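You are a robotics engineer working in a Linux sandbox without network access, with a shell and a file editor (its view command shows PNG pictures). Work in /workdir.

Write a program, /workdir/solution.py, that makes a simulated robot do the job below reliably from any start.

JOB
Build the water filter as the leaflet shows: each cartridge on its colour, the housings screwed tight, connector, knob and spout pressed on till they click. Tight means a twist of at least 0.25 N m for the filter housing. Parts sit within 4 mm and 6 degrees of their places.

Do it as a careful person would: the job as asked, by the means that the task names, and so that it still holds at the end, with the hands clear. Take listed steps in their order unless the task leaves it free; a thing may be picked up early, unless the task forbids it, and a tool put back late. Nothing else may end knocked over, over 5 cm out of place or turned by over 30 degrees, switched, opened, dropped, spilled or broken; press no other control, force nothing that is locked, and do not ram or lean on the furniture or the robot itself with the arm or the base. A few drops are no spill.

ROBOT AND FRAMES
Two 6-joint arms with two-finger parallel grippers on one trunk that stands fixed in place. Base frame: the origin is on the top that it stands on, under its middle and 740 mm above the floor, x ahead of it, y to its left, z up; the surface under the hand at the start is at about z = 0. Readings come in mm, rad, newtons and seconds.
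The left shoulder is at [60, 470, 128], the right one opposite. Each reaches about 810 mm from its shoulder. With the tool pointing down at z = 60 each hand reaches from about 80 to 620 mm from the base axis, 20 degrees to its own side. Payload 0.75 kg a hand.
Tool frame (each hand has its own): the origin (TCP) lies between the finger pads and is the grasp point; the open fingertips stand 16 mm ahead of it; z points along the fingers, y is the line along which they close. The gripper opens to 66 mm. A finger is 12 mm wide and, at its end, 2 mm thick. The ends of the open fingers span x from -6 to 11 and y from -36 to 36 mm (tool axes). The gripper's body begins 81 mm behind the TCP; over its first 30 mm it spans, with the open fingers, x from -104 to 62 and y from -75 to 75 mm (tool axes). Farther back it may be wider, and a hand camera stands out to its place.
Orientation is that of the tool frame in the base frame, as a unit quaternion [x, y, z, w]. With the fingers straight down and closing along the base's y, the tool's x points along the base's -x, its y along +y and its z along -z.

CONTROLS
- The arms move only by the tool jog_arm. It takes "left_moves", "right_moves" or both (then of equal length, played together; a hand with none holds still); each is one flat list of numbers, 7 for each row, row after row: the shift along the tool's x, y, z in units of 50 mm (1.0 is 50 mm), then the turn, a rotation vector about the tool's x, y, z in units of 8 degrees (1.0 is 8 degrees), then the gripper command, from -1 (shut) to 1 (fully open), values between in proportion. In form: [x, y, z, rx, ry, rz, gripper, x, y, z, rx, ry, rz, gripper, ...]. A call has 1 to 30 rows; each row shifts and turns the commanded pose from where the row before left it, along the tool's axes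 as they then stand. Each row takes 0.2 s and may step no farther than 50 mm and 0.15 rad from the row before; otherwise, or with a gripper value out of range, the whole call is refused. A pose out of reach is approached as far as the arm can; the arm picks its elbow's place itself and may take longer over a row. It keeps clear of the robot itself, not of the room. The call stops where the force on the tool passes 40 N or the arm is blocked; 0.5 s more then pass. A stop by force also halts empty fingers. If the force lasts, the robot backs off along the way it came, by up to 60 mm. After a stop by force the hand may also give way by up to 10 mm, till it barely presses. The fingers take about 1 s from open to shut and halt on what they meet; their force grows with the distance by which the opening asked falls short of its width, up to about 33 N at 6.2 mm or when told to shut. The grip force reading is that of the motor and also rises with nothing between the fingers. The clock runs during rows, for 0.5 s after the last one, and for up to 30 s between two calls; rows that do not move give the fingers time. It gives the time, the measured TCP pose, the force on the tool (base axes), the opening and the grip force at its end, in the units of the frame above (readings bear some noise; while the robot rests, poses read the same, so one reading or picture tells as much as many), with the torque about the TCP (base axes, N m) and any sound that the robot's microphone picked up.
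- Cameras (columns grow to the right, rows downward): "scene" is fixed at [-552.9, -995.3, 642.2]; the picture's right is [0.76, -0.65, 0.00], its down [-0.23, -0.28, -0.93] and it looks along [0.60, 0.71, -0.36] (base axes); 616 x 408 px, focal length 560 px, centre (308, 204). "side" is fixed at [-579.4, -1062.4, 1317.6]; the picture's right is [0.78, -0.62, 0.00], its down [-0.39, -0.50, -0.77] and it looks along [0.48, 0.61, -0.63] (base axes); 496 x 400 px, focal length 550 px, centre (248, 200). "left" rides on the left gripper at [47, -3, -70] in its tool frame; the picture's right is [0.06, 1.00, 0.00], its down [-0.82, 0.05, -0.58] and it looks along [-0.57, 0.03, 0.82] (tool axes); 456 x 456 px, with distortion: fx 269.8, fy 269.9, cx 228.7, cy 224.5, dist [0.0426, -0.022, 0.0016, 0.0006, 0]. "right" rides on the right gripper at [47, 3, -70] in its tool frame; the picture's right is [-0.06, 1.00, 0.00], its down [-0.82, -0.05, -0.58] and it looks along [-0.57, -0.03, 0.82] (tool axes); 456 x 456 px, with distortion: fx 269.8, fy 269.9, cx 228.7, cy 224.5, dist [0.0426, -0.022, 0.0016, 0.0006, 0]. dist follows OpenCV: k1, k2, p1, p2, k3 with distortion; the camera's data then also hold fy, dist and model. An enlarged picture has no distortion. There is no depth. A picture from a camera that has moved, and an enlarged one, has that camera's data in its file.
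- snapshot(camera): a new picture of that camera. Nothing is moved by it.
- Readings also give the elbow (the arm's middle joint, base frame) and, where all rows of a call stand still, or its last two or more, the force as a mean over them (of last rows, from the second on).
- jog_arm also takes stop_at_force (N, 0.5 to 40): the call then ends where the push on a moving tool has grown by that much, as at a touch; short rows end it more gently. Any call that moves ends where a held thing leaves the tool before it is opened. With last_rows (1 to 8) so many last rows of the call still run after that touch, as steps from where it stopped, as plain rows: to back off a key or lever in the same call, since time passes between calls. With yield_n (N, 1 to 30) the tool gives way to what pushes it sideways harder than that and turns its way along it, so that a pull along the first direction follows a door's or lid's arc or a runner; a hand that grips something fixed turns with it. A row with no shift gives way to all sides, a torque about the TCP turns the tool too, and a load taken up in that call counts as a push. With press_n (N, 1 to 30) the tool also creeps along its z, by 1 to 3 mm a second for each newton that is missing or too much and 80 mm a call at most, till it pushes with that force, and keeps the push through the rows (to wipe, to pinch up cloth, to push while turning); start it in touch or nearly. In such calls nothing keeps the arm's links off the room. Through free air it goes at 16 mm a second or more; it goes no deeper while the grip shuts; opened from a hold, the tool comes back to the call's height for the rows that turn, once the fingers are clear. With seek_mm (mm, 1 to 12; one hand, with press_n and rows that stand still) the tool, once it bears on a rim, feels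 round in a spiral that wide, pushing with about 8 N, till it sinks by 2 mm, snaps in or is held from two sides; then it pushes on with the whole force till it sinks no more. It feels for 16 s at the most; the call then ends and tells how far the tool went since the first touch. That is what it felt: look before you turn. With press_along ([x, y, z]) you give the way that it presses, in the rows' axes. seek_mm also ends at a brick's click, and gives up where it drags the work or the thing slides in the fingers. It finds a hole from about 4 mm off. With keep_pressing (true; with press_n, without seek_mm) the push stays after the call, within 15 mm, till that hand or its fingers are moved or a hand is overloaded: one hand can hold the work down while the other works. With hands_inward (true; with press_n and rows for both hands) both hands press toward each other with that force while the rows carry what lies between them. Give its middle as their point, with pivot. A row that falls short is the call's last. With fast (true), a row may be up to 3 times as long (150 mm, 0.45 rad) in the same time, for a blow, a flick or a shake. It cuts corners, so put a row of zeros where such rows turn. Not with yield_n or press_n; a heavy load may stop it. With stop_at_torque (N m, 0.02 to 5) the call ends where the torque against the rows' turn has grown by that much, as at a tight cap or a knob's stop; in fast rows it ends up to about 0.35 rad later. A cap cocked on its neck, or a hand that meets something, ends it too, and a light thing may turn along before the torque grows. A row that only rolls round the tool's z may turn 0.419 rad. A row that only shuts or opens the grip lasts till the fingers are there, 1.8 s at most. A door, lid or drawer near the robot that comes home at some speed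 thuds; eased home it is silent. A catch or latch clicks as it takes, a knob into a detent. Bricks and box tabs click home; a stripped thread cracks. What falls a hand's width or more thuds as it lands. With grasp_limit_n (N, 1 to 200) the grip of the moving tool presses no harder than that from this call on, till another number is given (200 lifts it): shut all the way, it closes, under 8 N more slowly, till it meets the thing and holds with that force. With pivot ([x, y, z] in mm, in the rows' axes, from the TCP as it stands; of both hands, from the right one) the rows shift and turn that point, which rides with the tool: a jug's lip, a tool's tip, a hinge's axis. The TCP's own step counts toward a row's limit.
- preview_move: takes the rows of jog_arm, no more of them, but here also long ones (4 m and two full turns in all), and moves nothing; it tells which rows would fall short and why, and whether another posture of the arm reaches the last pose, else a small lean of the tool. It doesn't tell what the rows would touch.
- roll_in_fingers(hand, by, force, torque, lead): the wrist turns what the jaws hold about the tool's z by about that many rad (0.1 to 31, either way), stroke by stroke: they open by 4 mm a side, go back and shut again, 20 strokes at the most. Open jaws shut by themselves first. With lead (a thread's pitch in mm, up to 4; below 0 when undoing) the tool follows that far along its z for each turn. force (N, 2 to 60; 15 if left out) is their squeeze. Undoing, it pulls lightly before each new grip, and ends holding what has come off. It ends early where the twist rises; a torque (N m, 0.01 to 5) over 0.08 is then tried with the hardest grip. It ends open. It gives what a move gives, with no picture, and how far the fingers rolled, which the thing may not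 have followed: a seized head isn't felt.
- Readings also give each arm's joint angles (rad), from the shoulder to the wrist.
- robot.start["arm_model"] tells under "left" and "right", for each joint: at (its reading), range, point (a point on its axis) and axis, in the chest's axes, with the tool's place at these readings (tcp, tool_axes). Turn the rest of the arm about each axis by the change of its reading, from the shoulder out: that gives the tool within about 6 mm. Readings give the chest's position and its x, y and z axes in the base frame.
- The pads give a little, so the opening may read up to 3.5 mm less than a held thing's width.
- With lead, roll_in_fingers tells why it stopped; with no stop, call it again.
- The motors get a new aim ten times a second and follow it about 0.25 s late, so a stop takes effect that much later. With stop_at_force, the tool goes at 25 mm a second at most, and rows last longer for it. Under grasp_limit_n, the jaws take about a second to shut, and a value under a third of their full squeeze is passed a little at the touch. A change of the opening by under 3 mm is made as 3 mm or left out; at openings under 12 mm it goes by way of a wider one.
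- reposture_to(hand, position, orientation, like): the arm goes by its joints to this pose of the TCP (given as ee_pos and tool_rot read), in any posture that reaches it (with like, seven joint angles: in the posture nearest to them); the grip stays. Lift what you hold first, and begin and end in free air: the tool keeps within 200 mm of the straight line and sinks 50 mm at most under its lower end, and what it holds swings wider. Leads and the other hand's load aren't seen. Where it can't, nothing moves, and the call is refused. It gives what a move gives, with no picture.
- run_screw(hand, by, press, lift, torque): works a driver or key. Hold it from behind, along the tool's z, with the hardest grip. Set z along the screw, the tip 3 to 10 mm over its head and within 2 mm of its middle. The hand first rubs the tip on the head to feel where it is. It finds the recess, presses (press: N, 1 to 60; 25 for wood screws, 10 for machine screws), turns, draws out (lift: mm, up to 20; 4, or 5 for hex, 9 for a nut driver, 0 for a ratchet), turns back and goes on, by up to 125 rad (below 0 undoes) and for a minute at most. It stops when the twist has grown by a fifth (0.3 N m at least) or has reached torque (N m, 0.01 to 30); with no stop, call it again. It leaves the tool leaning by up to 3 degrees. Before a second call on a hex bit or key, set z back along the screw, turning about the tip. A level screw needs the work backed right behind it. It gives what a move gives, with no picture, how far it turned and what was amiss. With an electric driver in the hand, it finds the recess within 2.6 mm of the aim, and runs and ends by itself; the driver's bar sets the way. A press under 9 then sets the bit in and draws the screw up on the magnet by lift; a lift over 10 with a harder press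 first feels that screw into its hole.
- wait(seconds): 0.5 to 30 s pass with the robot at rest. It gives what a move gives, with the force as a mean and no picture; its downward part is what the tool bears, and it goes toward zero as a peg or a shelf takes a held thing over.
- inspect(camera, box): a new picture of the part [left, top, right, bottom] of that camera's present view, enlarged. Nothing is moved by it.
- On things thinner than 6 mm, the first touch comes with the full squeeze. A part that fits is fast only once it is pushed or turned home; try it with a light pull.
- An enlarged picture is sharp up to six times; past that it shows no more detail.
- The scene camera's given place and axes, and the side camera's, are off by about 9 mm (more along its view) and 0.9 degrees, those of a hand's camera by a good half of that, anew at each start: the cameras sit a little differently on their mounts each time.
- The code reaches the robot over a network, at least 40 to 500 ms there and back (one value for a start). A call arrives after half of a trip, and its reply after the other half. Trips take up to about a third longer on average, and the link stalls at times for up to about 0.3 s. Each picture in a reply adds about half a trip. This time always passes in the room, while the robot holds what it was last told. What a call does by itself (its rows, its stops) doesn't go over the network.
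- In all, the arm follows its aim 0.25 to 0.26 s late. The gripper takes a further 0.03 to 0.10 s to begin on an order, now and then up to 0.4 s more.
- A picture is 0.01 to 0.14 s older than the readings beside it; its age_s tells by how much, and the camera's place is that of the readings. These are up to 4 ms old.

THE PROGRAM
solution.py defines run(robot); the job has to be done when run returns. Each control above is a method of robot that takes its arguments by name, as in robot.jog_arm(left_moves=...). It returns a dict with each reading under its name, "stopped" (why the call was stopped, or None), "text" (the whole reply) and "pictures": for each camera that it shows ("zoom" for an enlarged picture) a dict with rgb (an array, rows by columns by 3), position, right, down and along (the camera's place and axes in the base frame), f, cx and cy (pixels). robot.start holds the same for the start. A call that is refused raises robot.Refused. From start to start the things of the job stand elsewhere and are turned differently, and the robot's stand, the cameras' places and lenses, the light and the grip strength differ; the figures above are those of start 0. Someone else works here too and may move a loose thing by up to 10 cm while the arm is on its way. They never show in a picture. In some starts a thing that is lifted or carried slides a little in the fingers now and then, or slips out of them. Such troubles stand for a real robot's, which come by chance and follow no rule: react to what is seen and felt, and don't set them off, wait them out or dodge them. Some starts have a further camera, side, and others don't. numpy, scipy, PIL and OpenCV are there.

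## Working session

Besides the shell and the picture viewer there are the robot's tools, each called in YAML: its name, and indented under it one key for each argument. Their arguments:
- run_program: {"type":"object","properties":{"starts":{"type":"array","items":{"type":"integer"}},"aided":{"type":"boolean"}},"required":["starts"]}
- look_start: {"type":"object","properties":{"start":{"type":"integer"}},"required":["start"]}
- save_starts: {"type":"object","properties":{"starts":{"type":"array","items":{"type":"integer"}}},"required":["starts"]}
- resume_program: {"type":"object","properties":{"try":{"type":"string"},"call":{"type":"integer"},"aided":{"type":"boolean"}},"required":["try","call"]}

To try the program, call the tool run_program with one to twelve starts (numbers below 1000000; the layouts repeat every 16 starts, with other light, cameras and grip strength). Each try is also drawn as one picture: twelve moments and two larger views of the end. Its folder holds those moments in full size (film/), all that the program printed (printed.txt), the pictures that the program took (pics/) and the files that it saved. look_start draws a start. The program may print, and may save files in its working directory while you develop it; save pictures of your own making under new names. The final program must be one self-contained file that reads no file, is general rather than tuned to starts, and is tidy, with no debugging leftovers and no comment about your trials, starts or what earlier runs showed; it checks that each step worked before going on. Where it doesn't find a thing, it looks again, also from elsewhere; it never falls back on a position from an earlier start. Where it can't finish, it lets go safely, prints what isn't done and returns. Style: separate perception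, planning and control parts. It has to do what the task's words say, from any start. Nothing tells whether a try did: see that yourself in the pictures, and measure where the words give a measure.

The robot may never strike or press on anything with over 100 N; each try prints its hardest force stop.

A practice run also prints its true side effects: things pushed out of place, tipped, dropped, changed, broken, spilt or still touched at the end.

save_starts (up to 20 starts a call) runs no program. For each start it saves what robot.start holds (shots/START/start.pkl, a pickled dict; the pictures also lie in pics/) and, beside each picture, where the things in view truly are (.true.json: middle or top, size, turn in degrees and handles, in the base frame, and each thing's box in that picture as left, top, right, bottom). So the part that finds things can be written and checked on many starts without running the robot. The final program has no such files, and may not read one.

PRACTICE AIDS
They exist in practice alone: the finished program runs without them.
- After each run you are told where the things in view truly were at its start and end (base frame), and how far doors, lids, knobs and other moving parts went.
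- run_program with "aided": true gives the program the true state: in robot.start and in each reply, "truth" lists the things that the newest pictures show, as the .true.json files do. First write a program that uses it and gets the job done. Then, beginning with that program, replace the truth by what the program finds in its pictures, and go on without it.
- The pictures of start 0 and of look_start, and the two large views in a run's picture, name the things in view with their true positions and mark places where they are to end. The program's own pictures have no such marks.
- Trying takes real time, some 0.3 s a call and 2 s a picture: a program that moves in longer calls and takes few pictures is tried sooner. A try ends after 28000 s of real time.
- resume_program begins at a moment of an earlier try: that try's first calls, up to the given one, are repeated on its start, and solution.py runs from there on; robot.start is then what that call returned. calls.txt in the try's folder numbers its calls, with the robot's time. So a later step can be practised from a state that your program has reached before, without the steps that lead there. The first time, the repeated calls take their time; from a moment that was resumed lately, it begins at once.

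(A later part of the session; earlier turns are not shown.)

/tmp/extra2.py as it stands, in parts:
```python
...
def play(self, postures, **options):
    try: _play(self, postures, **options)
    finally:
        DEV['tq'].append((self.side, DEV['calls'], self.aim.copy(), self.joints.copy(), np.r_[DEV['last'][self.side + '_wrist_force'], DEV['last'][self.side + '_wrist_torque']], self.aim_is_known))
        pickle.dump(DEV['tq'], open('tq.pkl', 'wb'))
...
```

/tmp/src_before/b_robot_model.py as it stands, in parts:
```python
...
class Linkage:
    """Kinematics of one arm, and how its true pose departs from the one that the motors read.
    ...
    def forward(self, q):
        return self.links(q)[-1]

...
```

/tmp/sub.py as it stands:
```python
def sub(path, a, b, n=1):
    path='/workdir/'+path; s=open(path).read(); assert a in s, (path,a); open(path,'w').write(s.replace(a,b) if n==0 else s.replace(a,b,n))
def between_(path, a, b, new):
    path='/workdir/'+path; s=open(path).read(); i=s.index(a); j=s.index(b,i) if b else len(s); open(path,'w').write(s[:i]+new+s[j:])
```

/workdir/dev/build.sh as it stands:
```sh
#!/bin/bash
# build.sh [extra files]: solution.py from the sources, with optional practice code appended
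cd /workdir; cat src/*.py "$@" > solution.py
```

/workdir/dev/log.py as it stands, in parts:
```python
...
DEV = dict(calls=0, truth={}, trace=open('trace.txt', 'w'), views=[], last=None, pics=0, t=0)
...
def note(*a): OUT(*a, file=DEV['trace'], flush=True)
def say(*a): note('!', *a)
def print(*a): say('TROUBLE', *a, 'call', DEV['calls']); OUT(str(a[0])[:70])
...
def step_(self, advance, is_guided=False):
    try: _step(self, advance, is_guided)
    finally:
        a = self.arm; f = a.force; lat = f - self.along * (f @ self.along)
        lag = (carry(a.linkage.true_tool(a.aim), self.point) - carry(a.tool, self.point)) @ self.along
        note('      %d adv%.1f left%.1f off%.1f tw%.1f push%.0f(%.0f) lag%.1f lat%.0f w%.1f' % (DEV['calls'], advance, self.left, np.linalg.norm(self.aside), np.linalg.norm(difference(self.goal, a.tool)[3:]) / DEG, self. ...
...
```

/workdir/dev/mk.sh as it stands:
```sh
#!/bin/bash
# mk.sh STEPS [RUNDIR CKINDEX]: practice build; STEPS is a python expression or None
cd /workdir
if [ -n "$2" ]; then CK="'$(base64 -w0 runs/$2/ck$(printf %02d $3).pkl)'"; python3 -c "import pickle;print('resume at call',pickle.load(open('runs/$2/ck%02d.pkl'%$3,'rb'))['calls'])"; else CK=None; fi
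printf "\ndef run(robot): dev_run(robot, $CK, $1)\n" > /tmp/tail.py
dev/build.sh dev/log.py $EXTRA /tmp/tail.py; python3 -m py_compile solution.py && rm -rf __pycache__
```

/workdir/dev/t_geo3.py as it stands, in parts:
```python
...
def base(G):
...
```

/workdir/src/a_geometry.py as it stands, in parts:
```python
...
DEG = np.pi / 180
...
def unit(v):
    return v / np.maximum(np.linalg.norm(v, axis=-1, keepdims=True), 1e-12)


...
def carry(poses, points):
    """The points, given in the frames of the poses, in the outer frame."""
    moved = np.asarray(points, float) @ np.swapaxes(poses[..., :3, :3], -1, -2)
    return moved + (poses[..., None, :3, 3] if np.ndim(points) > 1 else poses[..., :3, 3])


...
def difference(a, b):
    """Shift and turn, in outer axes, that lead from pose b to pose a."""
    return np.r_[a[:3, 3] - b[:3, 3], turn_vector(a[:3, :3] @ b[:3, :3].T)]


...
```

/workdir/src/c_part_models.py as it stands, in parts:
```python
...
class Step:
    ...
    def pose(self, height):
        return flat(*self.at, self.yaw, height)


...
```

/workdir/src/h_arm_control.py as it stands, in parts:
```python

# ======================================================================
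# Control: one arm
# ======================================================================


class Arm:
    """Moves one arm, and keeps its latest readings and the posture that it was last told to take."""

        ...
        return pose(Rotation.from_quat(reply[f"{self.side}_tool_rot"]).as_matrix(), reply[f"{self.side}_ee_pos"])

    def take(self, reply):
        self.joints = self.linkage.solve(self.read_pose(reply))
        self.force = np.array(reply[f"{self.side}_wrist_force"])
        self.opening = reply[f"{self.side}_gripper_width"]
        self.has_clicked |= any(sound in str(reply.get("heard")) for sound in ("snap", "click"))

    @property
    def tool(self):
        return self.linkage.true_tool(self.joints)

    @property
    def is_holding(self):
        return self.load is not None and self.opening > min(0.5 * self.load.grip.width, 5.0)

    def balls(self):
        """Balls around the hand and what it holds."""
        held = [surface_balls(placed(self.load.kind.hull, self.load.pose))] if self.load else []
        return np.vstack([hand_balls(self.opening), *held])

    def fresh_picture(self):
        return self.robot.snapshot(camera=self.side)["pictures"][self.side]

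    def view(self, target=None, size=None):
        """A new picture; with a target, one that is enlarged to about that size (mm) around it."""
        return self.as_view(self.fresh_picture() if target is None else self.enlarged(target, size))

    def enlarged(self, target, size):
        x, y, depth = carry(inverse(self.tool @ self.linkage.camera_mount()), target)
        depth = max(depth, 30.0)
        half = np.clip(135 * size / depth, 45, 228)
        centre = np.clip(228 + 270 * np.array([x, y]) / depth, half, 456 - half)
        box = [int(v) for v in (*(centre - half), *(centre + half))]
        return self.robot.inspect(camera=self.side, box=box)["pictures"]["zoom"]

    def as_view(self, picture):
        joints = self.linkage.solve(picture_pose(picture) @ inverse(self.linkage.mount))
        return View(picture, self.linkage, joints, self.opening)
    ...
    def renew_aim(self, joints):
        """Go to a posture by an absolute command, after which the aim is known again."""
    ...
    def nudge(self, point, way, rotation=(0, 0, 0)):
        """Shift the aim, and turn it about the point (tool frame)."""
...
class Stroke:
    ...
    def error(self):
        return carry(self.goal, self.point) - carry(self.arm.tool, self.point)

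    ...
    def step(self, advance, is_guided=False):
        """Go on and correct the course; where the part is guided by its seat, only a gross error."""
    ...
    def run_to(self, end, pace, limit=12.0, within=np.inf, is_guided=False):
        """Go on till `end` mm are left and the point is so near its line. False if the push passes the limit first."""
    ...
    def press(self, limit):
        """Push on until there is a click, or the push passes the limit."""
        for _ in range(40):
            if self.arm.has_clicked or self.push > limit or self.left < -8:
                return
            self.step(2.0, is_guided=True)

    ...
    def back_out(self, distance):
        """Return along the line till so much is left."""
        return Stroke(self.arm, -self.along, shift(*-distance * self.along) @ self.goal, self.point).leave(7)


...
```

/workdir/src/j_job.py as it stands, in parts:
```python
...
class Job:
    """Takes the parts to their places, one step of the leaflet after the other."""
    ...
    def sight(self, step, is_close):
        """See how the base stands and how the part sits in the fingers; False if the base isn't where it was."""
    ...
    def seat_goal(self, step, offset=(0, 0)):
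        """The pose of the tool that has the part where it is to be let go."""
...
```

```bash
cd /workdir/dev; cat > t26.py <<'E'
exec(open('common.py').read())
np.set_printoptions(precision=2,suppress=True,linewidth=220)
D=pickle.load(open(glob.glob('../runs/%s*'%sys.argv[1])[0]+'/tq.pkl','rb'))
def jac(L,q):
    M=L.forward(q); return np.array([difference(L.forward(q+1e-5*e),M)*[1e-3,1e-3,1e-3,1,1,1]/1e-5 for e in np.eye(6)]).T
for side in('left','right'):
    L=Linkage(side,np.eye(4)); d=[x for x in D if x[0]==side and x[5]]
    if not d: continue
    dq=np.array([x[2]-x[3] for x in d]); tau=np.array([-jac(L,x[3]).T@x[4] for x in d]); c=np.array([x[1] for x in d])
    for j in range(6):
        a,b=np.diff(dq[:,j]),np.diff(tau[:,j]); ok=(np.diff(c)==1)&(np.abs(a)<.03)
        k=a[ok]@b[ok]/(a[ok]@a[ok]); print(side,j,'K %.1f res %.3f of %.3f'%(k,np.std(b[ok]-k*a[ok]),np.std(b[ok])),'lag pct deg',np.degrees(np.percentile(dq[:,j],[10,50,90])))
    if side=='left' and len(sys.argv)>2:
        for x,l,t in zip(d,dq,tau):
            if int(sys.argv[2])<=x[1]<=int(sys.argv[3]): print(x[1],'q',np.degrees(x[3]),'lag',np.degrees(l),'tau',t,'w',x[4])
E
python3 t26.py 049 976 1030; grep -a "enter" ../runs/049_start61/trace.txt | head
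```

```text
left 0 K 16.4 res 0.363 of 0.364 lag pct deg [-0.04  0.23  0.44]
left 1 K 147.5 res 0.659 of 1.156 lag pct deg [-1.78 -0.37  0.36]
left 2 K 76.3 res 0.609 of 0.663 lag pct deg [-1.24 -0.62 -0.25]
left 3 K 41.8 res 0.230 of 0.272 lag pct deg [-0.45 -0.23  0.34]
left 4 K 103.8 res 0.483 of 0.738 lag pct deg [-0.46  0.38  0.88]
left 5 K 5.3 res 0.039 of 0.047 lag pct deg [-0.32  0.09  0.6 ]
976 q [ -79.09   41.27   71.31  -28.4    45.05 -123.69] lag [ 0.15 -0.5  -1.11 -0.47  0.33  0.17] tau [ 0.82 -0.34 -2.3  -0.19 -1.65 -0.04] w [-2.    9.    1.    0.05 -0.03 -0.04]
977 q [ -79.07   41.58   71.08  -28.47   45.15 -123.48] lag [ 0.1  -0.74 -0.62 -0.53 -0.06  0.12] tau [ 1.03 -0.09 -2.25 -0.12 -1.86 -0.03] w [-2.2   9.1   1.8   0.23  0.06 -0.14]
978 q [ -79.09   41.59   71.08  -28.88   44.91 -123.53] lag [ 0.13 -0.75 -0.62 -0.12  0.17  0.17] tau [ 0.31  0.68 -1.01 -0.14 -1.09 -0.05] w [-0.8   5.9   2.4   0.19 -0.02 -0.1 ]
979 q [ -79.07   41.63   70.98  -28.82   45.14 -123.87] lag [ 0.11 -1.35 -0.91  0.23  0.78 -0.08] tau [ 0.22 -0.46 -0.45  0.04 -0.05  0.07] w [-0.7   1.   -0.9  -0.19 -0.03  0.16]
980 q [ -79.04   41.57   70.75  -28.37   46.05 -124.58] lag [ 0.06 -1.79 -1.18  0.21  0.76 -0.  ] tau [-0.24 -2.21 -1.67 -0.3  -0.29  0.05] w [ 0.    2.   -3.7  -0.2  -0.06  0.15]
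981 q [ -79.04   41.6    70.1   -27.84   46.49 -124.68] lag [ 0.03 -2.31 -0.84 -0.24  0.46  0.19] tau [ 0.14 -1.93 -0.91 -0.06 -0.03  0.05] w [-0.2  -1.1  -3.4  -0.03  0.07  0.03]
982 q [ -79.13   41.04   69.79  -28.03   46.87 -124.81] lag [ 0.08 -2.58 -0.59 -0.1   0.37  0.12] tau [-0.21 -1.43  0.88 -0.01  1.05 -0.02] w [ 1.1  -8.   -3.3   0.15  0.01 -0.08]
983 q [ -79.14   39.69   69.42  -27.15   48.26 -126.02] lag [ 0.18 -2.39 -1.23 -0.18  0.96  0.15] tau [-0.62 -2.37 -0.91 -0.26  0.33  0.04] w [ 1.   -1.9  -4.5  -0.19  0.    0.1 ]
984 q [ -79.09   38.48   67.72  -26.06   50.89 -127.67] lag [ 0.18 -2.34 -1.44 -0.24  1.13  0.18] tau [ 0.14 -2.89 -1.29 -0.12  0.13  0.05] w [-0.2  -2.   -5.2  -0.16  0.05  0.08]
986 q [-32.16  23.9  101.83 -53.6   89.7  134.82] lag [ 0.44  0.04 -1.02 -0.23  0.65 -0.5 ] tau [-0.24  0.62  0.77  0.33 -0.12  0.05] w [ 1.9  -0.9   2.1   0.09  0.14 -0.18]
988 q [-31.81  25.37 101.92 -53.8   89.32 135.9 ] lag [ 0.31 -0.04 -1.49 -0.38  0.58 -0.1 ] tau [ 1.57  0.26 -1.51 -0.32 -1.36  0.03] w [-5.7   2.1   1.7   0.07  0.13 -0.18]
989 q [-31.85  25.92 101.41 -54.05  88.92 136.7 ] lag [ 0.31 -0.04 -1.37 -0.37  0.63 -0.01] tau [ 0.59  0.5  -1.18 -0.47 -1.32  0.01] w [-3.7   3.8   2.3   0.06  0.13 -0.21]
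990 q [-31.85  26.22 101.3  -54.06  88.79 137.04] lag [ 0.29 -0.18 -1.2  -0.37  0.62 -0.17] tau [ 0.81  0.55 -1.1  -0.37 -1.3   0.  ] w [-3.9   3.1   2.4   0.06  0.12 -0.21]
992 q [-31.85  26.3  101.44 -54.18  88.34 137.27] lag [ 0.27 -0.05 -1.12 -0.27  0.79 -0.08] tau [ 0.08  0.23 -0.37 -0.25 -0.59  0.02] w [-0.8   1.7   1.2   0.08  0.11 -0.19]
993 q [-31.85  26.38 101.78 -54.2   87.85 137.89] lag [ 0.26 -0.01 -1.08 -0.25  0.97 -0.29] tau [-0.17  0.89  0.71  0.32 -0.34 -0.02] w [ 1.4  -0.3   2.7   0.03  0.13 -0.22]
994 q [-31.84  26.45 101.92 -54.11  87.78 138.01] lag [ 0.24 -0.02 -0.91 -0.35  0.82 -0.12] tau [-0.37  0.59  0.36  0.07 -0.36  0.02] w [ 1.2   0.8   2.    0.05  0.14 -0.19]
995 q [-31.83  26.74 101.94 -54.16  87.69 138.24] lag [ 0.2  -0.18 -0.78 -0.33  0.72 -0.15] tau [-0.21  1.16  0.52  0.26 -0.62  0.  ] w [ 0.7   0.8   3.6   0.04  0.13 -0.19]
996 q [-31.86  26.84 102.06 -54.23  87.42 138.48] lag [ 0.19 -0.1  -0.74 -0.29  0.77 -0.14] tau [-0.27  1.    0.6   0.25 -0.49  0.03] w [ 1.2   0.4   3.2   0.08  0.15 -0.21]
997 q [-31.88  27.   102.46 -54.26  87.08 138.93] lag [ 0.21 -0.1  -0.95 -0.26  0.89 -0.3 ] tau [-0.21  0.78  0.44  0.18 -0.42 -0.04] w [ 0.9   0.5   2.4  -0.01  0.12 -0.19]
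998 q [-31.74  27.15 102.44 -54.31  87.15 138.95] lag [ 0.08  0.   -1.01 -0.22  0.72 -0.19] tau [-0.38  1.92  0.02 -0.02 -1.11  0.04] w [-1.5   3.9   5.8   0.12 -0.1   0.02]
999 q [-31.73  27.21 102.4  -54.34  87.24 138.96] lag [ 0.    0.17 -1.03 -0.23  0.49 -0.09] tau [-0.47  2.8   0.2   0.14 -1.6   0.06] w [-1.8   4.9   8.5   0.14 -0.07 -0.01]
1000 q [-31.68  27.18 102.51 -54.48  87.16 138.99] lag [-0.05  0.5  -1.07 -0.1   0.35  0.17] tau [-0.23  3.38  0.27  0.33 -1.87  0.09] w [-2.7   4.9  10.2   0.17 -0.1   0.05]
1001 q [-31.62  27.23 102.58 -54.63  87.21 139.13] lag [-0.12  0.75 -1.07  0.03  0.08  0.32] tau [-0.36  4.68  0.65  0.61 -2.52  0.1 ] w [-2.9   6.   14.1   0.19 -0.06  0.  ]
1002 q [-31.47  27.49 102.53 -54.93  87.49 139.22] lag [-0.27  0.79 -0.96  0.33 -0.43  0.53] tau [-0.28  5.62 -0.04  0.45 -3.62  0.11] w [-5.6   9.6  17.4   0.15 -0.01  0.01]
1003 q [-31.72  27.5  102.1  -54.33  87.63 138.76] lag [-0.35 -0.16 -1.11  0.4  -0.05 -0.25] tau [ 0.07  3.15 -0.72  0.   -2.39  0.03] w [-5.3   7.2   9.9   0.03 -0.06  0.09]
1004 q [-31.87  27.4  101.91 -53.92  87.56 137.94] lag [-0.36 -1.   -1.24  0.25  0.46 -0.38] tau [-0.82  0.34 -0.12 -0.27 -0.19  0.02] w [ 0.4   2.8   1.    0.01 -0.05  0.08]
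1005 q [-32.08  27.11 101.91 -53.62  87.56 137.77] lag [-0.2  -1.57 -1.46 -0.11  0.96 -0.6 ] tau [-0.55 -1.16 -0.33 -0.46  0.76  0.01] w [ 0.9   0.4  -3.7   0.   -0.15  0.17]
1006 q [-32.14  26.35 101.69 -53.65  88.   137.29] lag [-0.04 -1.62 -1.57 -0.34  1.17 -0.6 ] tau [ 0.05 -1.49 -0.52 -0.59  0.88 -0.01] w [ 0.   -0.7  -4.7   0.09 -0.25  0.1 ]
1007 q [-32.14  25.16 100.97 -53.61  89.13 135.75] lag [ 0.01 -1.63 -1.6  -0.35  1.26 -0.59] tau [-0.18 -1.47 -0.29 -0.5   0.98  0.  ] w [ 1.   -1.1  -4.6   0.08 -0.2   0.09]
1008 q [-32.12  25.12 100.97 -53.87  89.13 136.24] lag [ 0.14 -1.23 -1.11 -0.33  0.83 -0.17] tau [-0.39 -0.75  0.04 -0.24  0.58  0.06] w [ 1.5  -0.6  -2.2   0.1  -0.05  0.03]
1009 q [-32.11  25.12 101.   -53.92  89.08 136.87] lag [ 0.23 -0.89 -0.69 -0.22  0.47 -0.11] tau [-0.29 -0.17  0.51  0.06  0.26 -0.03] w [ 2.2  -1.1  -0.4   0.03  0.09 -0.19]
1010 q [-32.14  25.17 101.1  -53.92  88.83 136.9 ] lag [ 0.4  -0.55 -0.32 -0.23  0.35 -0.01] tau [-0.25  0.34  0.57  0.27 -0.06  0.02] w [ 1.7  -0.7   1.2   0.01  0.16 -0.15]
1011 q [-32.06  25.23 101.44 -53.82  88.65 137.1 ] lag [ 0.48 -0.23 -0.27 -0.35  0.33 -0.09] tau [-0.17  0.89  0.64  0.35 -0.34  0.03] w [ 1.1  -0.2   2.8   0.05  0.13 -0.14]
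1012 q [-31.96  25.71 101.54 -53.87  88.53 137.14] lag [ 0.47 -0.31 -0.26 -0.39  0.34 -0.12] tau [-0.13  0.88  0.55  0.39 -0.4   0.03] w [ 0.8  -0.1   2.8   0.    0.16 -0.11]
1013 q [-31.85  25.79 101.83 -53.91  88.37 137.28] lag [ 0.35 -0.23 -0.48 -0.36  0.36 -0.08] tau [ 0.14  0.56  0.14  0.07 -0.46 -0.01] w [-0.1   0.4   1.9   0.05  0.09 -0.19]
1015 q [-31.86  26.18 101.81 -54.08  87.93 137.43] lag [ 0.13 -0.38 -0.29 -0.34  0.4  -0.02] tau [-0.1   0.2   0.19 -0.03 -0.2  -0.01] w [ 0.8   0.2   0.8   0.05  0.1  -0.2 ]
1016 q [-31.93  26.36 102.29 -54.23  87.46 138.  ] lag [ 0.02 -0.49 -0.34 -0.31  0.46 -0.27] tau [-0.37  0.87  0.72  0.28 -0.29  0.03] w [ 1.7   0.    2.7   0.07  0.13 -0.18]
1017 q [-31.98  26.42 102.55 -54.18  87.28 138.17] lag [-0.04 -0.44 -0.44 -0.43  0.4  -0.28] tau [-0.29  0.77  0.59  0.27 -0.35 -0.02] w [ 1.4   0.1   2.4  -0.01  0.16 -0.19]
1018 q [-32.2   26.62 102.45 -54.29  87.35 138.16] lag [ 0.09 -0.57 -0.47 -0.37  0.31 -0.35] tau [ 0.28  0.55 -0.4  -0.13 -0.81  0.01] w [-1.5   1.8   2.2   0.05  0.12 -0.18]
1019 q [-32.22  26.56 102.58 -54.34  87.19 138.1 ] lag [ 0.19 -0.38 -0.81 -0.27  0.58 -0.33] tau [ 0.44  0.57 -0.71 -0.28 -0.9  -0.04] w [-2.7   2.6   2.1   0.02  0.   -0.11]
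1020 q [-32.27  26.75 102.46 -54.28  87.23 138.09] lag [ 0.34 -0.44 -0.93 -0.27  0.68 -0.35] tau [ 0.96  0.21 -1.58 -0.54 -1.02  0.01] w [-5.5   3.5   1.2   0.04 -0.12  0.09]
1021 q [-32.24  26.79 102.33 -54.35  87.19 138.08] lag [ 0.43 -0.36 -1.03 -0.12  0.85 -0.37] tau [ 1.06  0.34 -1.59 -0.51 -1.07  0.  ] w [-5.9   3.5   1.5   0.04 -0.16  0.12]
1022 q [-32.24  26.85 102.26 -54.34  87.26 138.08] lag [ 0.54 -0.4  -0.98 -0.06  0.85 -0.32] tau [ 1.07  0.35 -1.55 -0.4  -1.03  0.02] w [-5.9   3.2   1.5   0.01 -0.14  0.17]
1023 q [-32.04  26.87 102.22 -54.3   87.37 138.03] lag [ 0.46 -0.42 -0.95 -0.03  0.81 -0.22] tau [ 0.86  0.19 -1.21 -0.31 -0.69 -0.  ] w [-4.7   2.3   0.8  -0.01 -0.16  0.18]
1024 q [-32.09  27.02 102.17 -54.25  87.32 138.03] lag [ 0.49 -0.37 -0.76 -0.1   0.65  0.03] tau [ 1.09  0.67 -1.46 -0.27 -1.24  0.04] w [-6.    3.3   2.6   0.01 -0.08  0.16]
1025 q [-32.07  27.   102.25 -54.32  87.26 138.15] lag [ 0.46 -0.19 -0.73 -0.04  0.54  0.13] tau [ 0.53  1.89 -0.35  0.18 -1.38  0.05] w [-3.7   2.9   5.9   0.06 -0.04  0.05]
1026 q [-32.02  27.15 102.17 -54.43  87.46 138.17] lag [ 0.41 -0.04 -0.57  0.06  0.12  0.41] tau [ 0.13  3.37 -0.09  0.28 -2.19  0.12] w [-3.9   5.3  10.5   0.18 -0.02  0.  ]
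1027 q [-31.92  27.32 102.17 -54.65  87.62 138.32] lag [ 0.3   0.09 -0.5   0.26 -0.27  0.55] tau [ 0.32  4.28 -0.16  0.49 -2.81  0.14] w [-5.4   6.4  13.3   0.15  0.    0.06]
1028 q [-31.83  27.46 102.16 -54.83  87.76 138.47] lag [ 0.2   0.24 -0.42  0.42 -0.63  0.69] tau [ 0.32  5.57  0.09  0.76 -3.57  0.17] w [-6.    7.6  17.3   0.18  0.07  0.  ]
1029 q [-31.77  27.39 102.13 -54.37  87.51 138.06] lag [-0.09 -0.86 -0.56  0.54 -0.11  0.14] tau [ 0.01  2.38  0.26  0.6  -1.76 -0.01] w [-1.4   2.9   7.7  -0.14  0.35 -0.18]
1030 q [-31.96  27.08 102.17 -53.7   87.18 137.53] lag [-0.18 -1.57 -0.76  0.1   0.61  0.05] tau [-0.34 -1.08 -0.01 -0.19  0.53 -0.03] w [ 1.9  -0.8  -3.1  -0.06  0.13 -0.1 ]
right 0 K 63.5 res 0.370 of 0.385 lag pct deg [-0.25  0.11  0.27]
right 1 K 121.5 res 0.551 of 0.812 lag pct deg [-1.67 -0.56 -0.21]
right 2 K 32.8 res 0.492 of 0.508 lag pct deg [-0.38  0.17  0.54]
right 3 K -6.8 res 0.141 of 0.142 lag pct deg [-0.26 -0.16  0.15]
right 4 K 36.0 res 0.302 of 0.347 lag pct deg [-0.7  -0.34  0.12]
right 5 K 1.4 res 0.038 of 0.038 lag pct deg [-0.34 -0.01  0.66]
  > enter 991
!   enter False left 12.2 push 15 call 1002
  > enter 1014
!   enter False left 13.7 push 15 call 1028
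  > enter 1040
!   enter False left 12.8 push 16 call 1052
  > enter 1063
!   enter False left 14.2 push 16 call 1075
  > enter 1087
!   enter False left 1.7 push 34 call 1109
```

```bash
cd /workdir; cat > /tmp/extra3.py <<'E'

def still(arm, n, **options):
    try: arm.play(np.tile(arm.aim, (n, 1)), **options)
    except Trouble as e: say('     trouble', e)
    say('     reply', {k: v for k, v in DEV['last'].items() if k not in ('truth', 'text', 'pictures') and not k.startswith(('left', 'right', 'chest'))})
def s_plain(job, step, stroke, depth):
    stroke.run_to(depth - 3, 2, 4)
    stroke.run_to(depth - 6, 2.5, 14, is_guided=True)
def s_wiggle(job, step, stroke, depth):
    arm = job.arm
    stroke.run_to(depth - 3, 2, 4)
    if stroke.run_to(depth - 6, 2, 6, is_guided=True): return
    a = unit(np.cross(stroke.along, [1, 0, 0])); b = np.cross(stroke.along, a); at = np.zeros(3); first = stroke.left
    for k in range(1, 19):
        to = min(1.5 + 0.2 * k, 4) * (np.cos(k * 1.0) * a + np.sin(k * 1.0) * b)
        arm.nudge(stroke.point, to - at + np.clip((9 - stroke.push) * 0.25, -1.5, 1.5) * stroke.along); at = to
        note('      wig %d left %.1f off %.1f push %.0f' % (k, stroke.left, np.linalg.norm(stroke.aside), stroke.push))
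        if stroke.left < depth - 3.2: break
    arm.nudge(stroke.point, -at)
    stroke.run_to(depth - 6, 2, 12, is_guided=True)
def s_admit(job, step, stroke, depth):
    arm = job.arm; fs = [arm.force]
    for _ in range(16):
        if stroke.left < depth - 5.3 or stroke.push > 14: break
        if stroke.push < 3: stroke.step(2); fs.append(arm.force) if stroke.left > depth + .5 else None
        else:
            f = arm.force - np.median(fs, 0); f = f - stroke.along * (f @ stroke.along)
            arm.nudge(stroke.point, 0.25 * f + (1.2 if np.linalg.norm(f) < 3 else 0.3) * stroke.along)
            note('      adm left %.1f off %.1f push %.0f lat %.1f' % (stroke.left, np.linalg.norm(stroke.aside), stroke.push, np.linalg.norm(f)))
def s_seek(job, step, stroke, depth):
    arm = job.arm
    stroke.run_to(depth - 3, 2, 4)
    still(arm, 8, press_n=8, seek_mm=3, press_along=(arm.tool[:3, :3].T @ stroke.along).tolist())
def s_yield(job, step, stroke, depth):
    arm = job.arm
    stroke.run_to(depth - 3, 2, 4)
    still(arm, 15, press_n=8, yield_n=1, press_along=(arm.tool[:3, :3].T @ stroke.along).tolist())
def enter_x(self, step, stroke):
    arm = self.arm; depth = step.mouth - step.let_go
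    for offset in [(0, 0), (0.8, 0.3), (-0.8, 0.3), (0, 0.8), (1.8, 0), (-1.8, 0)]:
        for s in (s_plain, s_wiggle, s_admit, s_seek, s_yield):
            stroke.goal, stroke.point = self.seat_goal(step, offset), arm.load.pose[:3, 3]
            stroke.run_to(depth + 3, 2.5, 7, within=0.7); c, t = DEV['calls'], DEV['t']; B = self.scene.base.pose.copy(); L = arm.load.pose.copy()
            s(self, step, stroke, depth)
            out = '%s %s left %.1f off %.1f tw %.1f push %.0f calls %d t %.0f' % (s.__name__, offset, stroke.left, np.linalg.norm(stroke.aside), np.linalg.norm(difference(stroke.goal, arm.tool)[3:]) / DEG, stroke.push, DEV['calls'] - c, DEV['t'] - t)
            if arm.has_clicked: say('X', out, 'CLICK'); raise ValueError('clicked')
            arm.load.was_pushed = True
            stroke.back_out(depth + 20)
            if s in (s_seek, s_yield): arm.renew_aim(arm.aim)
            stroke.run_to(depth + 10, 14, within=1.5)
            self.sight(step, True)
            say('X', out, 'base moved %.1f' % np.linalg.norm((carry(B, (*step.at, 50)) - carry(self.scene.base.pose, (*step.at, 50)))[:2]), 'load turned %.1f' % (np.linalg.norm(difference(L, arm.load.pose)[3:]) / DEG))
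    raise ValueError('enough')
Job.enter = enter_x
E
EXTRA=/tmp/extra3.py dev/mk.sh "[10]" 047_start61 10
```

```text
resume at call 913
```

resume_program:
  try: "047_start61"
  call: 913
  aided: true

```text
start 61: the program ran to its end; ended at 1896 s after 847 calls; force stops 0; side effects: none; picture: runs/050_start61/film.png
truly, at the start (base frame, mm): filter base middle [278.0, -20.0, 29.0], turned -87.0 degrees; sealing ring middle [159.0, 254.0, 17.0], turned -96.0 degrees; sediment cartridge middle [397.0, 448.0, 48.0], turned -103.0 degrees; sealing ring middle [248.0, 244.0, 17.0], turned -96.0 degrees; carbon cartridge middle [246.0, 420.0, 48.0], turned -170.0 degrees; sealing ring middle [338.0, 234.0, 17.0], turned -96.0 degrees; mineral cartridge middle [167.0, 376.0, 48.0], turned 95.0 degrees; filter housing middle [468.0, -291.0, 28.0], turned -134.0 degrees; filter housing middle [105.0, -306.0, 28.0], turned 20.0 degrees; filter housing middle [116.0, -138.0, 28.0], turned 179.0 degrees; hose connector middle [380.0, -94.0, 10.0], turned -149.0 degrees; flow knob middle [232.0, -443.0, 11.0], turned 103.0 degrees; filter spout middle [327.0, -325.0, 85.0], turned -19.0 degrees; ribbed board middle [248.0, 244.0, 7.0], turned -96.0 degrees; spout holder middle [295.0, -299.0, 13.0], turned -79.0 degrees; filter leaflet middle [559.0, 42.0, 133.0], turned -91.0 degrees
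truly, at the end (base frame, mm): filter base middle [276.0, -23.0, 29.0], turned -87.0 degrees; sealing ring middle [275.0, -4.0, 37.0], turned -84.0 degrees; sediment cartridge middle [271.0, 82.0, 82.0], turned -175.0 degrees; sealing ring middle [279.0, -87.0, 37.0], turned 72.0 degrees; carbon cartridge middle [276.0, -3.0, 82.0], turned 73.0 degrees; sealing ring middle [270.0, 82.0, 37.0], turned 107.0 degrees; mineral cartridge middle [279.0, -87.0, 82.0], turned -96.0 degrees; filter housing middle [275.0, -3.0, 90.0], turned 133.0 degrees; filter housing middle [271.0, 82.0, 90.0], turned 177.0 degrees; filter housing middle [279.0, -88.0, 90.0], turned -50.0 degrees; hose connector middle [323.0, 404.0, 9.0], turned -120.0 degrees; flow knob middle [258.0, -159.0, 51.0], turned -75.0 degrees; filter spout middle [327.0, -325.0, 85.0], turned -19.0 degrees; blue cross handle middle [215.0, -655.0, 14.0], turned -30.0 degrees; valve shroud middle [320.0, -645.0, 14.0], turned -90.0 degrees; red cross handle middle [215.0, -555.0, 14.0], turned -70.0 degrees
nsert(step)
    ~~~~~~~~~~~^^^^^^
  File "solution.py", line 2633, in w
    r = fn(self, *a, **k)
  File "solution.py", line 2366, in insert
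    if self.enter(step, stroke):
       ~~~~~~~~~~^^^^^^^^^^^^^^
  File "solution.py", line 2738, in enter_x
    raise ValueError('enough')
ValueError: enough
```

```bash
cd /workdir; grep -a "^! X\|reply\|trouble" runs/050_start61/trace.txt | cut -c1-330
```

```text
! X s_plain (0, 0) left 7.2 off 1.2 tw 0.5 push 0 calls 7 t 6 base moved 0.3 load turned 0.4
! X s_wiggle (0, 0) left 6.9 off 0.9 tw 0.7 push 5 calls 17 t 14 base moved 0.2 load turned 0.3
! X s_admit (0, 0) left 6.7 off 1.2 tw 0.4 push 6 calls 10 t 8 base moved 0.1 load turned 0.1
!      trouble the left arm stopped: stopped in row 8 (left hand): it sank and bears again, or is held from two sides; the commanded pose is now the measured one
!      reply {'stopped': 'stopped in row 8 (left hand): it sank and bears again, or is held from two sides; the commanded pose is now the measured one', 't': 1307.1, 'the left tool went since the first touch': [0.0, 1.3, -6.8], 'stopped in row 8 (left hand)': 'it sank and bears again, or is held from two sides; the commanded pos
! X s_seek (0, 0) left 6.1 off 1.2 tw 0.4 push -1 calls 5 t 10 base moved 0.3 load turned 0.2
!      reply {'stopped': None, 't': 1330.8}
! X s_yield (0, 0) left 6.0 off 0.9 tw 0.7 push 9 calls 5 t 7 base moved 0.3 load turned 0.1
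! X s_plain (0.8, 0.3) left 13.6 off 0.6 tw 1.1 push 16 calls 5 t 4 base moved 0.0 load turned 0.1
! X s_wiggle (0.8, 0.3) left 7.1 off 1.6 tw 0.8 push 5 calls 12 t 10 base moved 0.2 load turned 0.1
! X s_admit (0.8, 0.3) left 6.9 off 1.7 tw 0.7 push 4 calls 11 t 9 base moved 0.4 load turned 0.1
!      trouble the left arm stopped: stopped in row 8 (left hand): it sank and bears again, or is held from two sides; the commanded pose is now the measured one
!      reply {'stopped': 'stopped in row 8 (left hand): it sank and bears again, or is held from two sides; the commanded pose is now the measured one', 't': 1418.3, 'the left tool went since the first touch': [-0.1, 1.6, -6.2], 'stopped in row 8 (left hand)': 'it sank and bears again, or is held from two sides; the commanded po
! X s_seek (0.8, 0.3) left 6.8 off 1.8 tw 0.9 push -2 calls 6 t 9 base moved 0.1 load turned 0.1
!      reply {'stopped': None, 't': 1435.5}
! X s_yield (0.8, 0.3) left 12.4 off 0.8 tw 0.4 push 7 calls 4 t 6 base moved 0.2 load turned 0.1
! X s_plain (-0.8, 0.3) left 13.2 off 0.7 tw 0.7 push 19 calls 6 t 5 base moved 0.2 load turned 0.1
! X s_wiggle (-0.8, 0.3) left 7.0 off 1.8 tw 0.7 push 6 calls 7 t 6 base moved 0.0 load turned 0.2
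! X s_admit (-0.8, 0.3) left 6.7 off 1.8 tw 0.8 push 4 calls 10 t 8 base moved 0.2 load turned 0.2
!      trouble the left arm stopped: stopped in row 8 (left hand): it sank and bears again, or is held from two sides; the commanded pose is now the measured one
!      reply {'stopped': 'stopped in row 8 (left hand): it sank and bears again, or is held from two sides; the commanded pose is now the measured one', 't': 1521.0, 'the left tool went since the first touch': [-1.3, 1.6, -7.4], 'stopped in row 8 (left hand)': 'it sank and bears again, or is held from two sides; the commanded po
! X s_seek (-0.8, 0.3) left 6.5 off 1.6 tw 1.6 push -2 calls 3 t 10 base moved 0.1 load turned 0.1
!      reply {'stopped': None, 't': 1540.6}
! X s_yield (-0.8, 0.3) left 5.9 off 1.7 tw 0.9 push 8 calls 5 t 7 base moved 0.3 load turned 0.1
! X s_plain (0, 0.8) left 13.4 off 0.5 tw 1.0 push 18 calls 6 t 5 base moved 0.0 load turned 0.1
! X s_wiggle (0, 0.8) left 7.0 off 1.8 tw 0.5 push 5 calls 11 t 9 base moved 0.2 load turned 0.1
! X s_admit (0, 0.8) left 6.3 off 1.8 tw 0.8 push 7 calls 11 t 9 base moved 0.0 load turned 0.3
!      trouble the left arm stopped: stopped in row 8 (left hand): it sank and bears again, or is held from two sides; the commanded pose is now the measured one
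!      reply {'stopped': 'stopped in row 8 (left hand): it sank and bears again, or is held from two sides; the commanded pose is now the measured one', 't': 1626.1, 'the left tool went since the first touch': [-0.4, 1.2, -7.1], 'stopped in row 8 (left hand)': 'it sank and bears again, or is held from two sides; the commanded po
! X s_seek (0, 0.8) left 5.9 off 1.6 tw 1.5 push -1 calls 5 t 9 base moved 0.2 load turned 0.3
!      reply {'stopped': None, 't': 1642.5}
! X s_yield (0, 0.8) left 13.3 off 0.3 tw 0.3 push 6 calls 4 t 6 base moved 0.1 load turned 0.1
! X s_plain (1.8, 0) left 12.5 off 0.6 tw 1.3 push 14 calls 6 t 5 base moved 0.1 load turned 0.1
! X s_wiggle (1.8, 0) left 7.3 off 1.6 tw 0.8 push 4 calls 18 t 15 base moved 0.1 load turned 0.3
! X s_admit (1.8, 0) left 6.4 off 1.6 tw 1.0 push 7 calls 11 t 9 base moved 0.1 load turned 0.2
!      trouble the left arm stopped: stopped in row 8 (left hand): it sank and bears again, or is held from two sides; the commanded pose is now the measured one
!      reply {'stopped': 'stopped in row 8 (left hand): it sank and bears again, or is held from two sides; the commanded pose is now the measured one', 't': 1736.3, 'the left tool went since the first touch': [0.1, 2.0, -7.7], 'stopped in row 8 (left hand)': 'it sank and bears again, or is held from two sides; the commanded pos
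! X s_seek (1.8, 0) left 5.9 off 1.7 tw 1.1 push -2 calls 3 t 8 base moved 0.1 load turned 0.1
!      reply {'stopped': None, 't': 1755.2}
! X s_yield (1.8, 0) left 13.1 off 0.5 tw 0.6 push 8 calls 5 t 7 base moved 0.1 load turned 0.2
! X s_plain (-1.8, 0) left 7.0 off 2.6 tw 0.8 push 3 calls 7 t 6 base moved 0.1 load turned 0.3
! X s_wiggle (-1.8, 0) left 7.0 off 2.7 tw 0.4 push 4 calls 16 t 13 base moved 0.2 load turned 0.1
! X s_admit (-1.8, 0) left 6.4 off 2.9 tw 0.8 push 6 calls 10 t 8 base moved 0.3 load turned 0.2
!      trouble the left arm stopped: stopped in row 8 (left hand): it sank and bears again, or is held from two sides; the commanded pose is now the measured one
!      reply {'stopped': 'stopped in row 8 (left hand): it sank and bears again, or is held from two sides; the commanded pose is now the measured one', 't': 1841.7, 'the left tool went since the first touch': [-1.3, 0.0, -6.3], 'stopped in row 8 (left hand)': 'it sank and bears again, or is held from two sides; the commanded po
! X s_seek (-1.8, 0) left 7.1 off 2.5 tw 0.6 push -2 calls 4 t 5 base moved 0.4 load turned 0.1
!      reply {'stopped': None, 't': 1859.8}
! X s_yield (-1.8, 0) left 14.3 off 1.6 tw 0.5 push 7 calls 4 t 6 base moved 0.4 load turned 0.1
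```

```bash
cd /workdir; python3 - <<'E'
exec(open('/tmp/sub.py').read())
p='src/h_arm_control.py'
sub(p,'''    @property
    def push(self):
        free = np.median(self.free_forces[-5:]) if len(self.free_forces) > 1 else 14.0
        return -self.arm.force @ self.along - free

    def step(self, advance, is_guided=False):
        """Go on and correct the course; where the part is guided by its seat, only a gross error."""
        aside, twist = self.aside, difference(self.goal, self.arm.tool)[3:]
        off, angle, left = np.linalg.norm(aside), np.linalg.norm(twist), self.left
        sideways = unit(aside) * (0.4 * max(off - 1.2, 0) if is_guided else 0.8 * off)
        turning = unit(twist) * min(0.7 * angle, 0.1) * (angle > (2.0 if is_guided else 0.5) * DEG)
        self.arm.nudge(self.point, sideways + advance * self.along, turning)
        if left - self.left > max(0.65 * advance, 0.8) and self.push < 4:
            self.free_forces.append(-self.arm.force @ self.along)
            self.free_lag = self.arm.aim - self.arm.joints
''','''    @property
    def force(self):
        return self.arm.force - (np.median(self.free_forces[-5:], 0) if len(self.free_forces) > 1 else -14 * self.along)

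    @property
    def push(self):
        return -self.force @ self.along

    def step(self, advance, is_guided=False):
        """Go on and correct the course. A part that is guided by its seat gives way to that instead."""
        aside, twist = self.aside, difference(self.goal, self.arm.tool)[3:]
        off, angle, left = np.linalg.norm(aside), np.linalg.norm(twist), self.left
        sideways = unit(aside) * (0.4 * max(off - 1.2, 0) if is_guided else 0.8 * off)
        turning = unit(twist) * min(0.7 * angle, 0.1) * (angle > (1.5 if is_guided else 0.5) * DEG)
        if is_guided and self.push > 3:
            side_force = self.force + self.push * self.along
            sideways = sideways + GIVE * side_force
            advance *= np.interp(np.linalg.norm(side_force), (2, 4), (0.7, 0.15))
        self.arm.nudge(self.point, sideways + advance * self.along, turning)
        if left - self.left > max(0.65 * advance, 0.8) and self.push < 4:
            self.free_forces.append(self.arm.force)
            self.free_lag = self.arm.aim - self.arm.joints
''')
sub(p,'''# ======================================================================


class Arm:''','''# ======================================================================

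# The soft joints turn a push into a side force, which jams a part. So far (mm/N) the aim gives way to it.
GIVE = 0.25


class Arm:''')
sub(p,"        for _ in range(40):\n            if self.arm.has_clicked","        for _ in range(60):\n            if self.arm.has_clicked")
sub('dev/log.py',"a = self.arm; f = a.force; lat = f - self.along * (f @ self.along)","a = self.arm; f = a.force; lat = self.force + self.along * self.push")
E
for d in runs/047_*; do awk '/^! STEP/{s=$3} /enter (True|False)/{print s, $3}' $d/trace.txt; done | sort -n | uniq -c | tr '\n' ';'; dev/mk.sh "[10,11]" 047_start61 10
```

```text
     12 0 True;     12 1 True;     12 2 True;     12 3 True;     12 4 True;     12 5 True;     12 6 True;     12 7 True;     12 8 True;      8 9 False;     12 9 True;     39 10 False;     12 10 True;      6 11 False;     12 11 True;resume at call 913
```

resume_program:
  try: "047_start61"
  call: 913
  aided: true

```text
start 61: the program ran to its end; ended at 1583 s after 454 calls; force stops 0; side effects: none; picture: runs/051_start61/film.png
truly, at the start (base frame, mm): filter base middle [278.0, -20.0, 29.0], turned -87.0 degrees; sealing ring middle [159.0, 254.0, 17.0], turned -96.0 degrees; sediment cartridge middle [397.0, 448.0, 48.0], turned -103.0 degrees; sealing ring middle [248.0, 244.0, 17.0], turned -96.0 degrees; carbon cartridge middle [246.0, 420.0, 48.0], turned -170.0 degrees; sealing ring middle [338.0, 234.0, 17.0], turned -96.0 degrees; mineral cartridge middle [167.0, 376.0, 48.0], turned 95.0 degrees; filter housing middle [468.0, -291.0, 28.0], turned -134.0 degrees; filter housing middle [105.0, -306.0, 28.0], turned 20.0 degrees; filter housing middle [116.0, -138.0, 28.0], turned 179.0 degrees; hose connector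 middle [380.0, -94.0, 10.0], turned -149.0 degrees; flow knob middle [232.0, -443.0, 11.0], turned 103.0 degrees; filter spout middle [327.0, -325.0, 85.0], turned -19.0 degrees; ribbed board middle [248.0, 244.0, 7.0], turned -96.0 degrees; spout holder middle [295.0, -299.0, 13.0], turned -79.0 degrees; filter leaflet middle [559.0, 42.0, 133.0], turned -91.0 degrees
truly, at the end (base frame, mm): filter base middle [273.0, -17.0, 29.0], turned -86.0 degrees; sealing ring middle [273.0, 2.0, 37.0], turned -83.0 degrees; sediment cartridge middle [268.0, 87.0, 82.0], turned -175.0 degrees; sealing ring middle [277.0, -81.0, 37.0], turned 73.0 degrees; carbon cartridge middle [273.0, 3.0, 82.0], turned 74.0 degrees; sealing ring middle [267.0, 88.0, 37.0], turned 107.0 degrees; mineral cartridge middle [278.0, -81.0, 82.0], turned -95.0 degrees; filter housing middle [272.0, 3.0, 90.0], turned 133.0 degrees; filter housing middle [267.0, 88.0, 90.0], turned 177.0 degrees; filter housing middle [278.0, -82.0, 90.0], turned -49.0 degrees; hose connector middle [263.0, 150.0, 62.0], turned 52.0 degrees; flow knob middle [258.0, -153.0, 51.0], turned -74.0 degrees; filter spout middle [272.0, -179.0, 116.0], turned -86.0 degrees; blue cross handle middle [215.0, -655.0, 14.0], turned -30.0 degrees; valve shroud middle [320.0, -645.0, 14.0], turned -90.0 degrees; red cross handle middle [215.0, -555.0, 14.0], turned -70.0 degrees
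hose connector: it doesn't go into its place
DONE calls 1365 real 526
```

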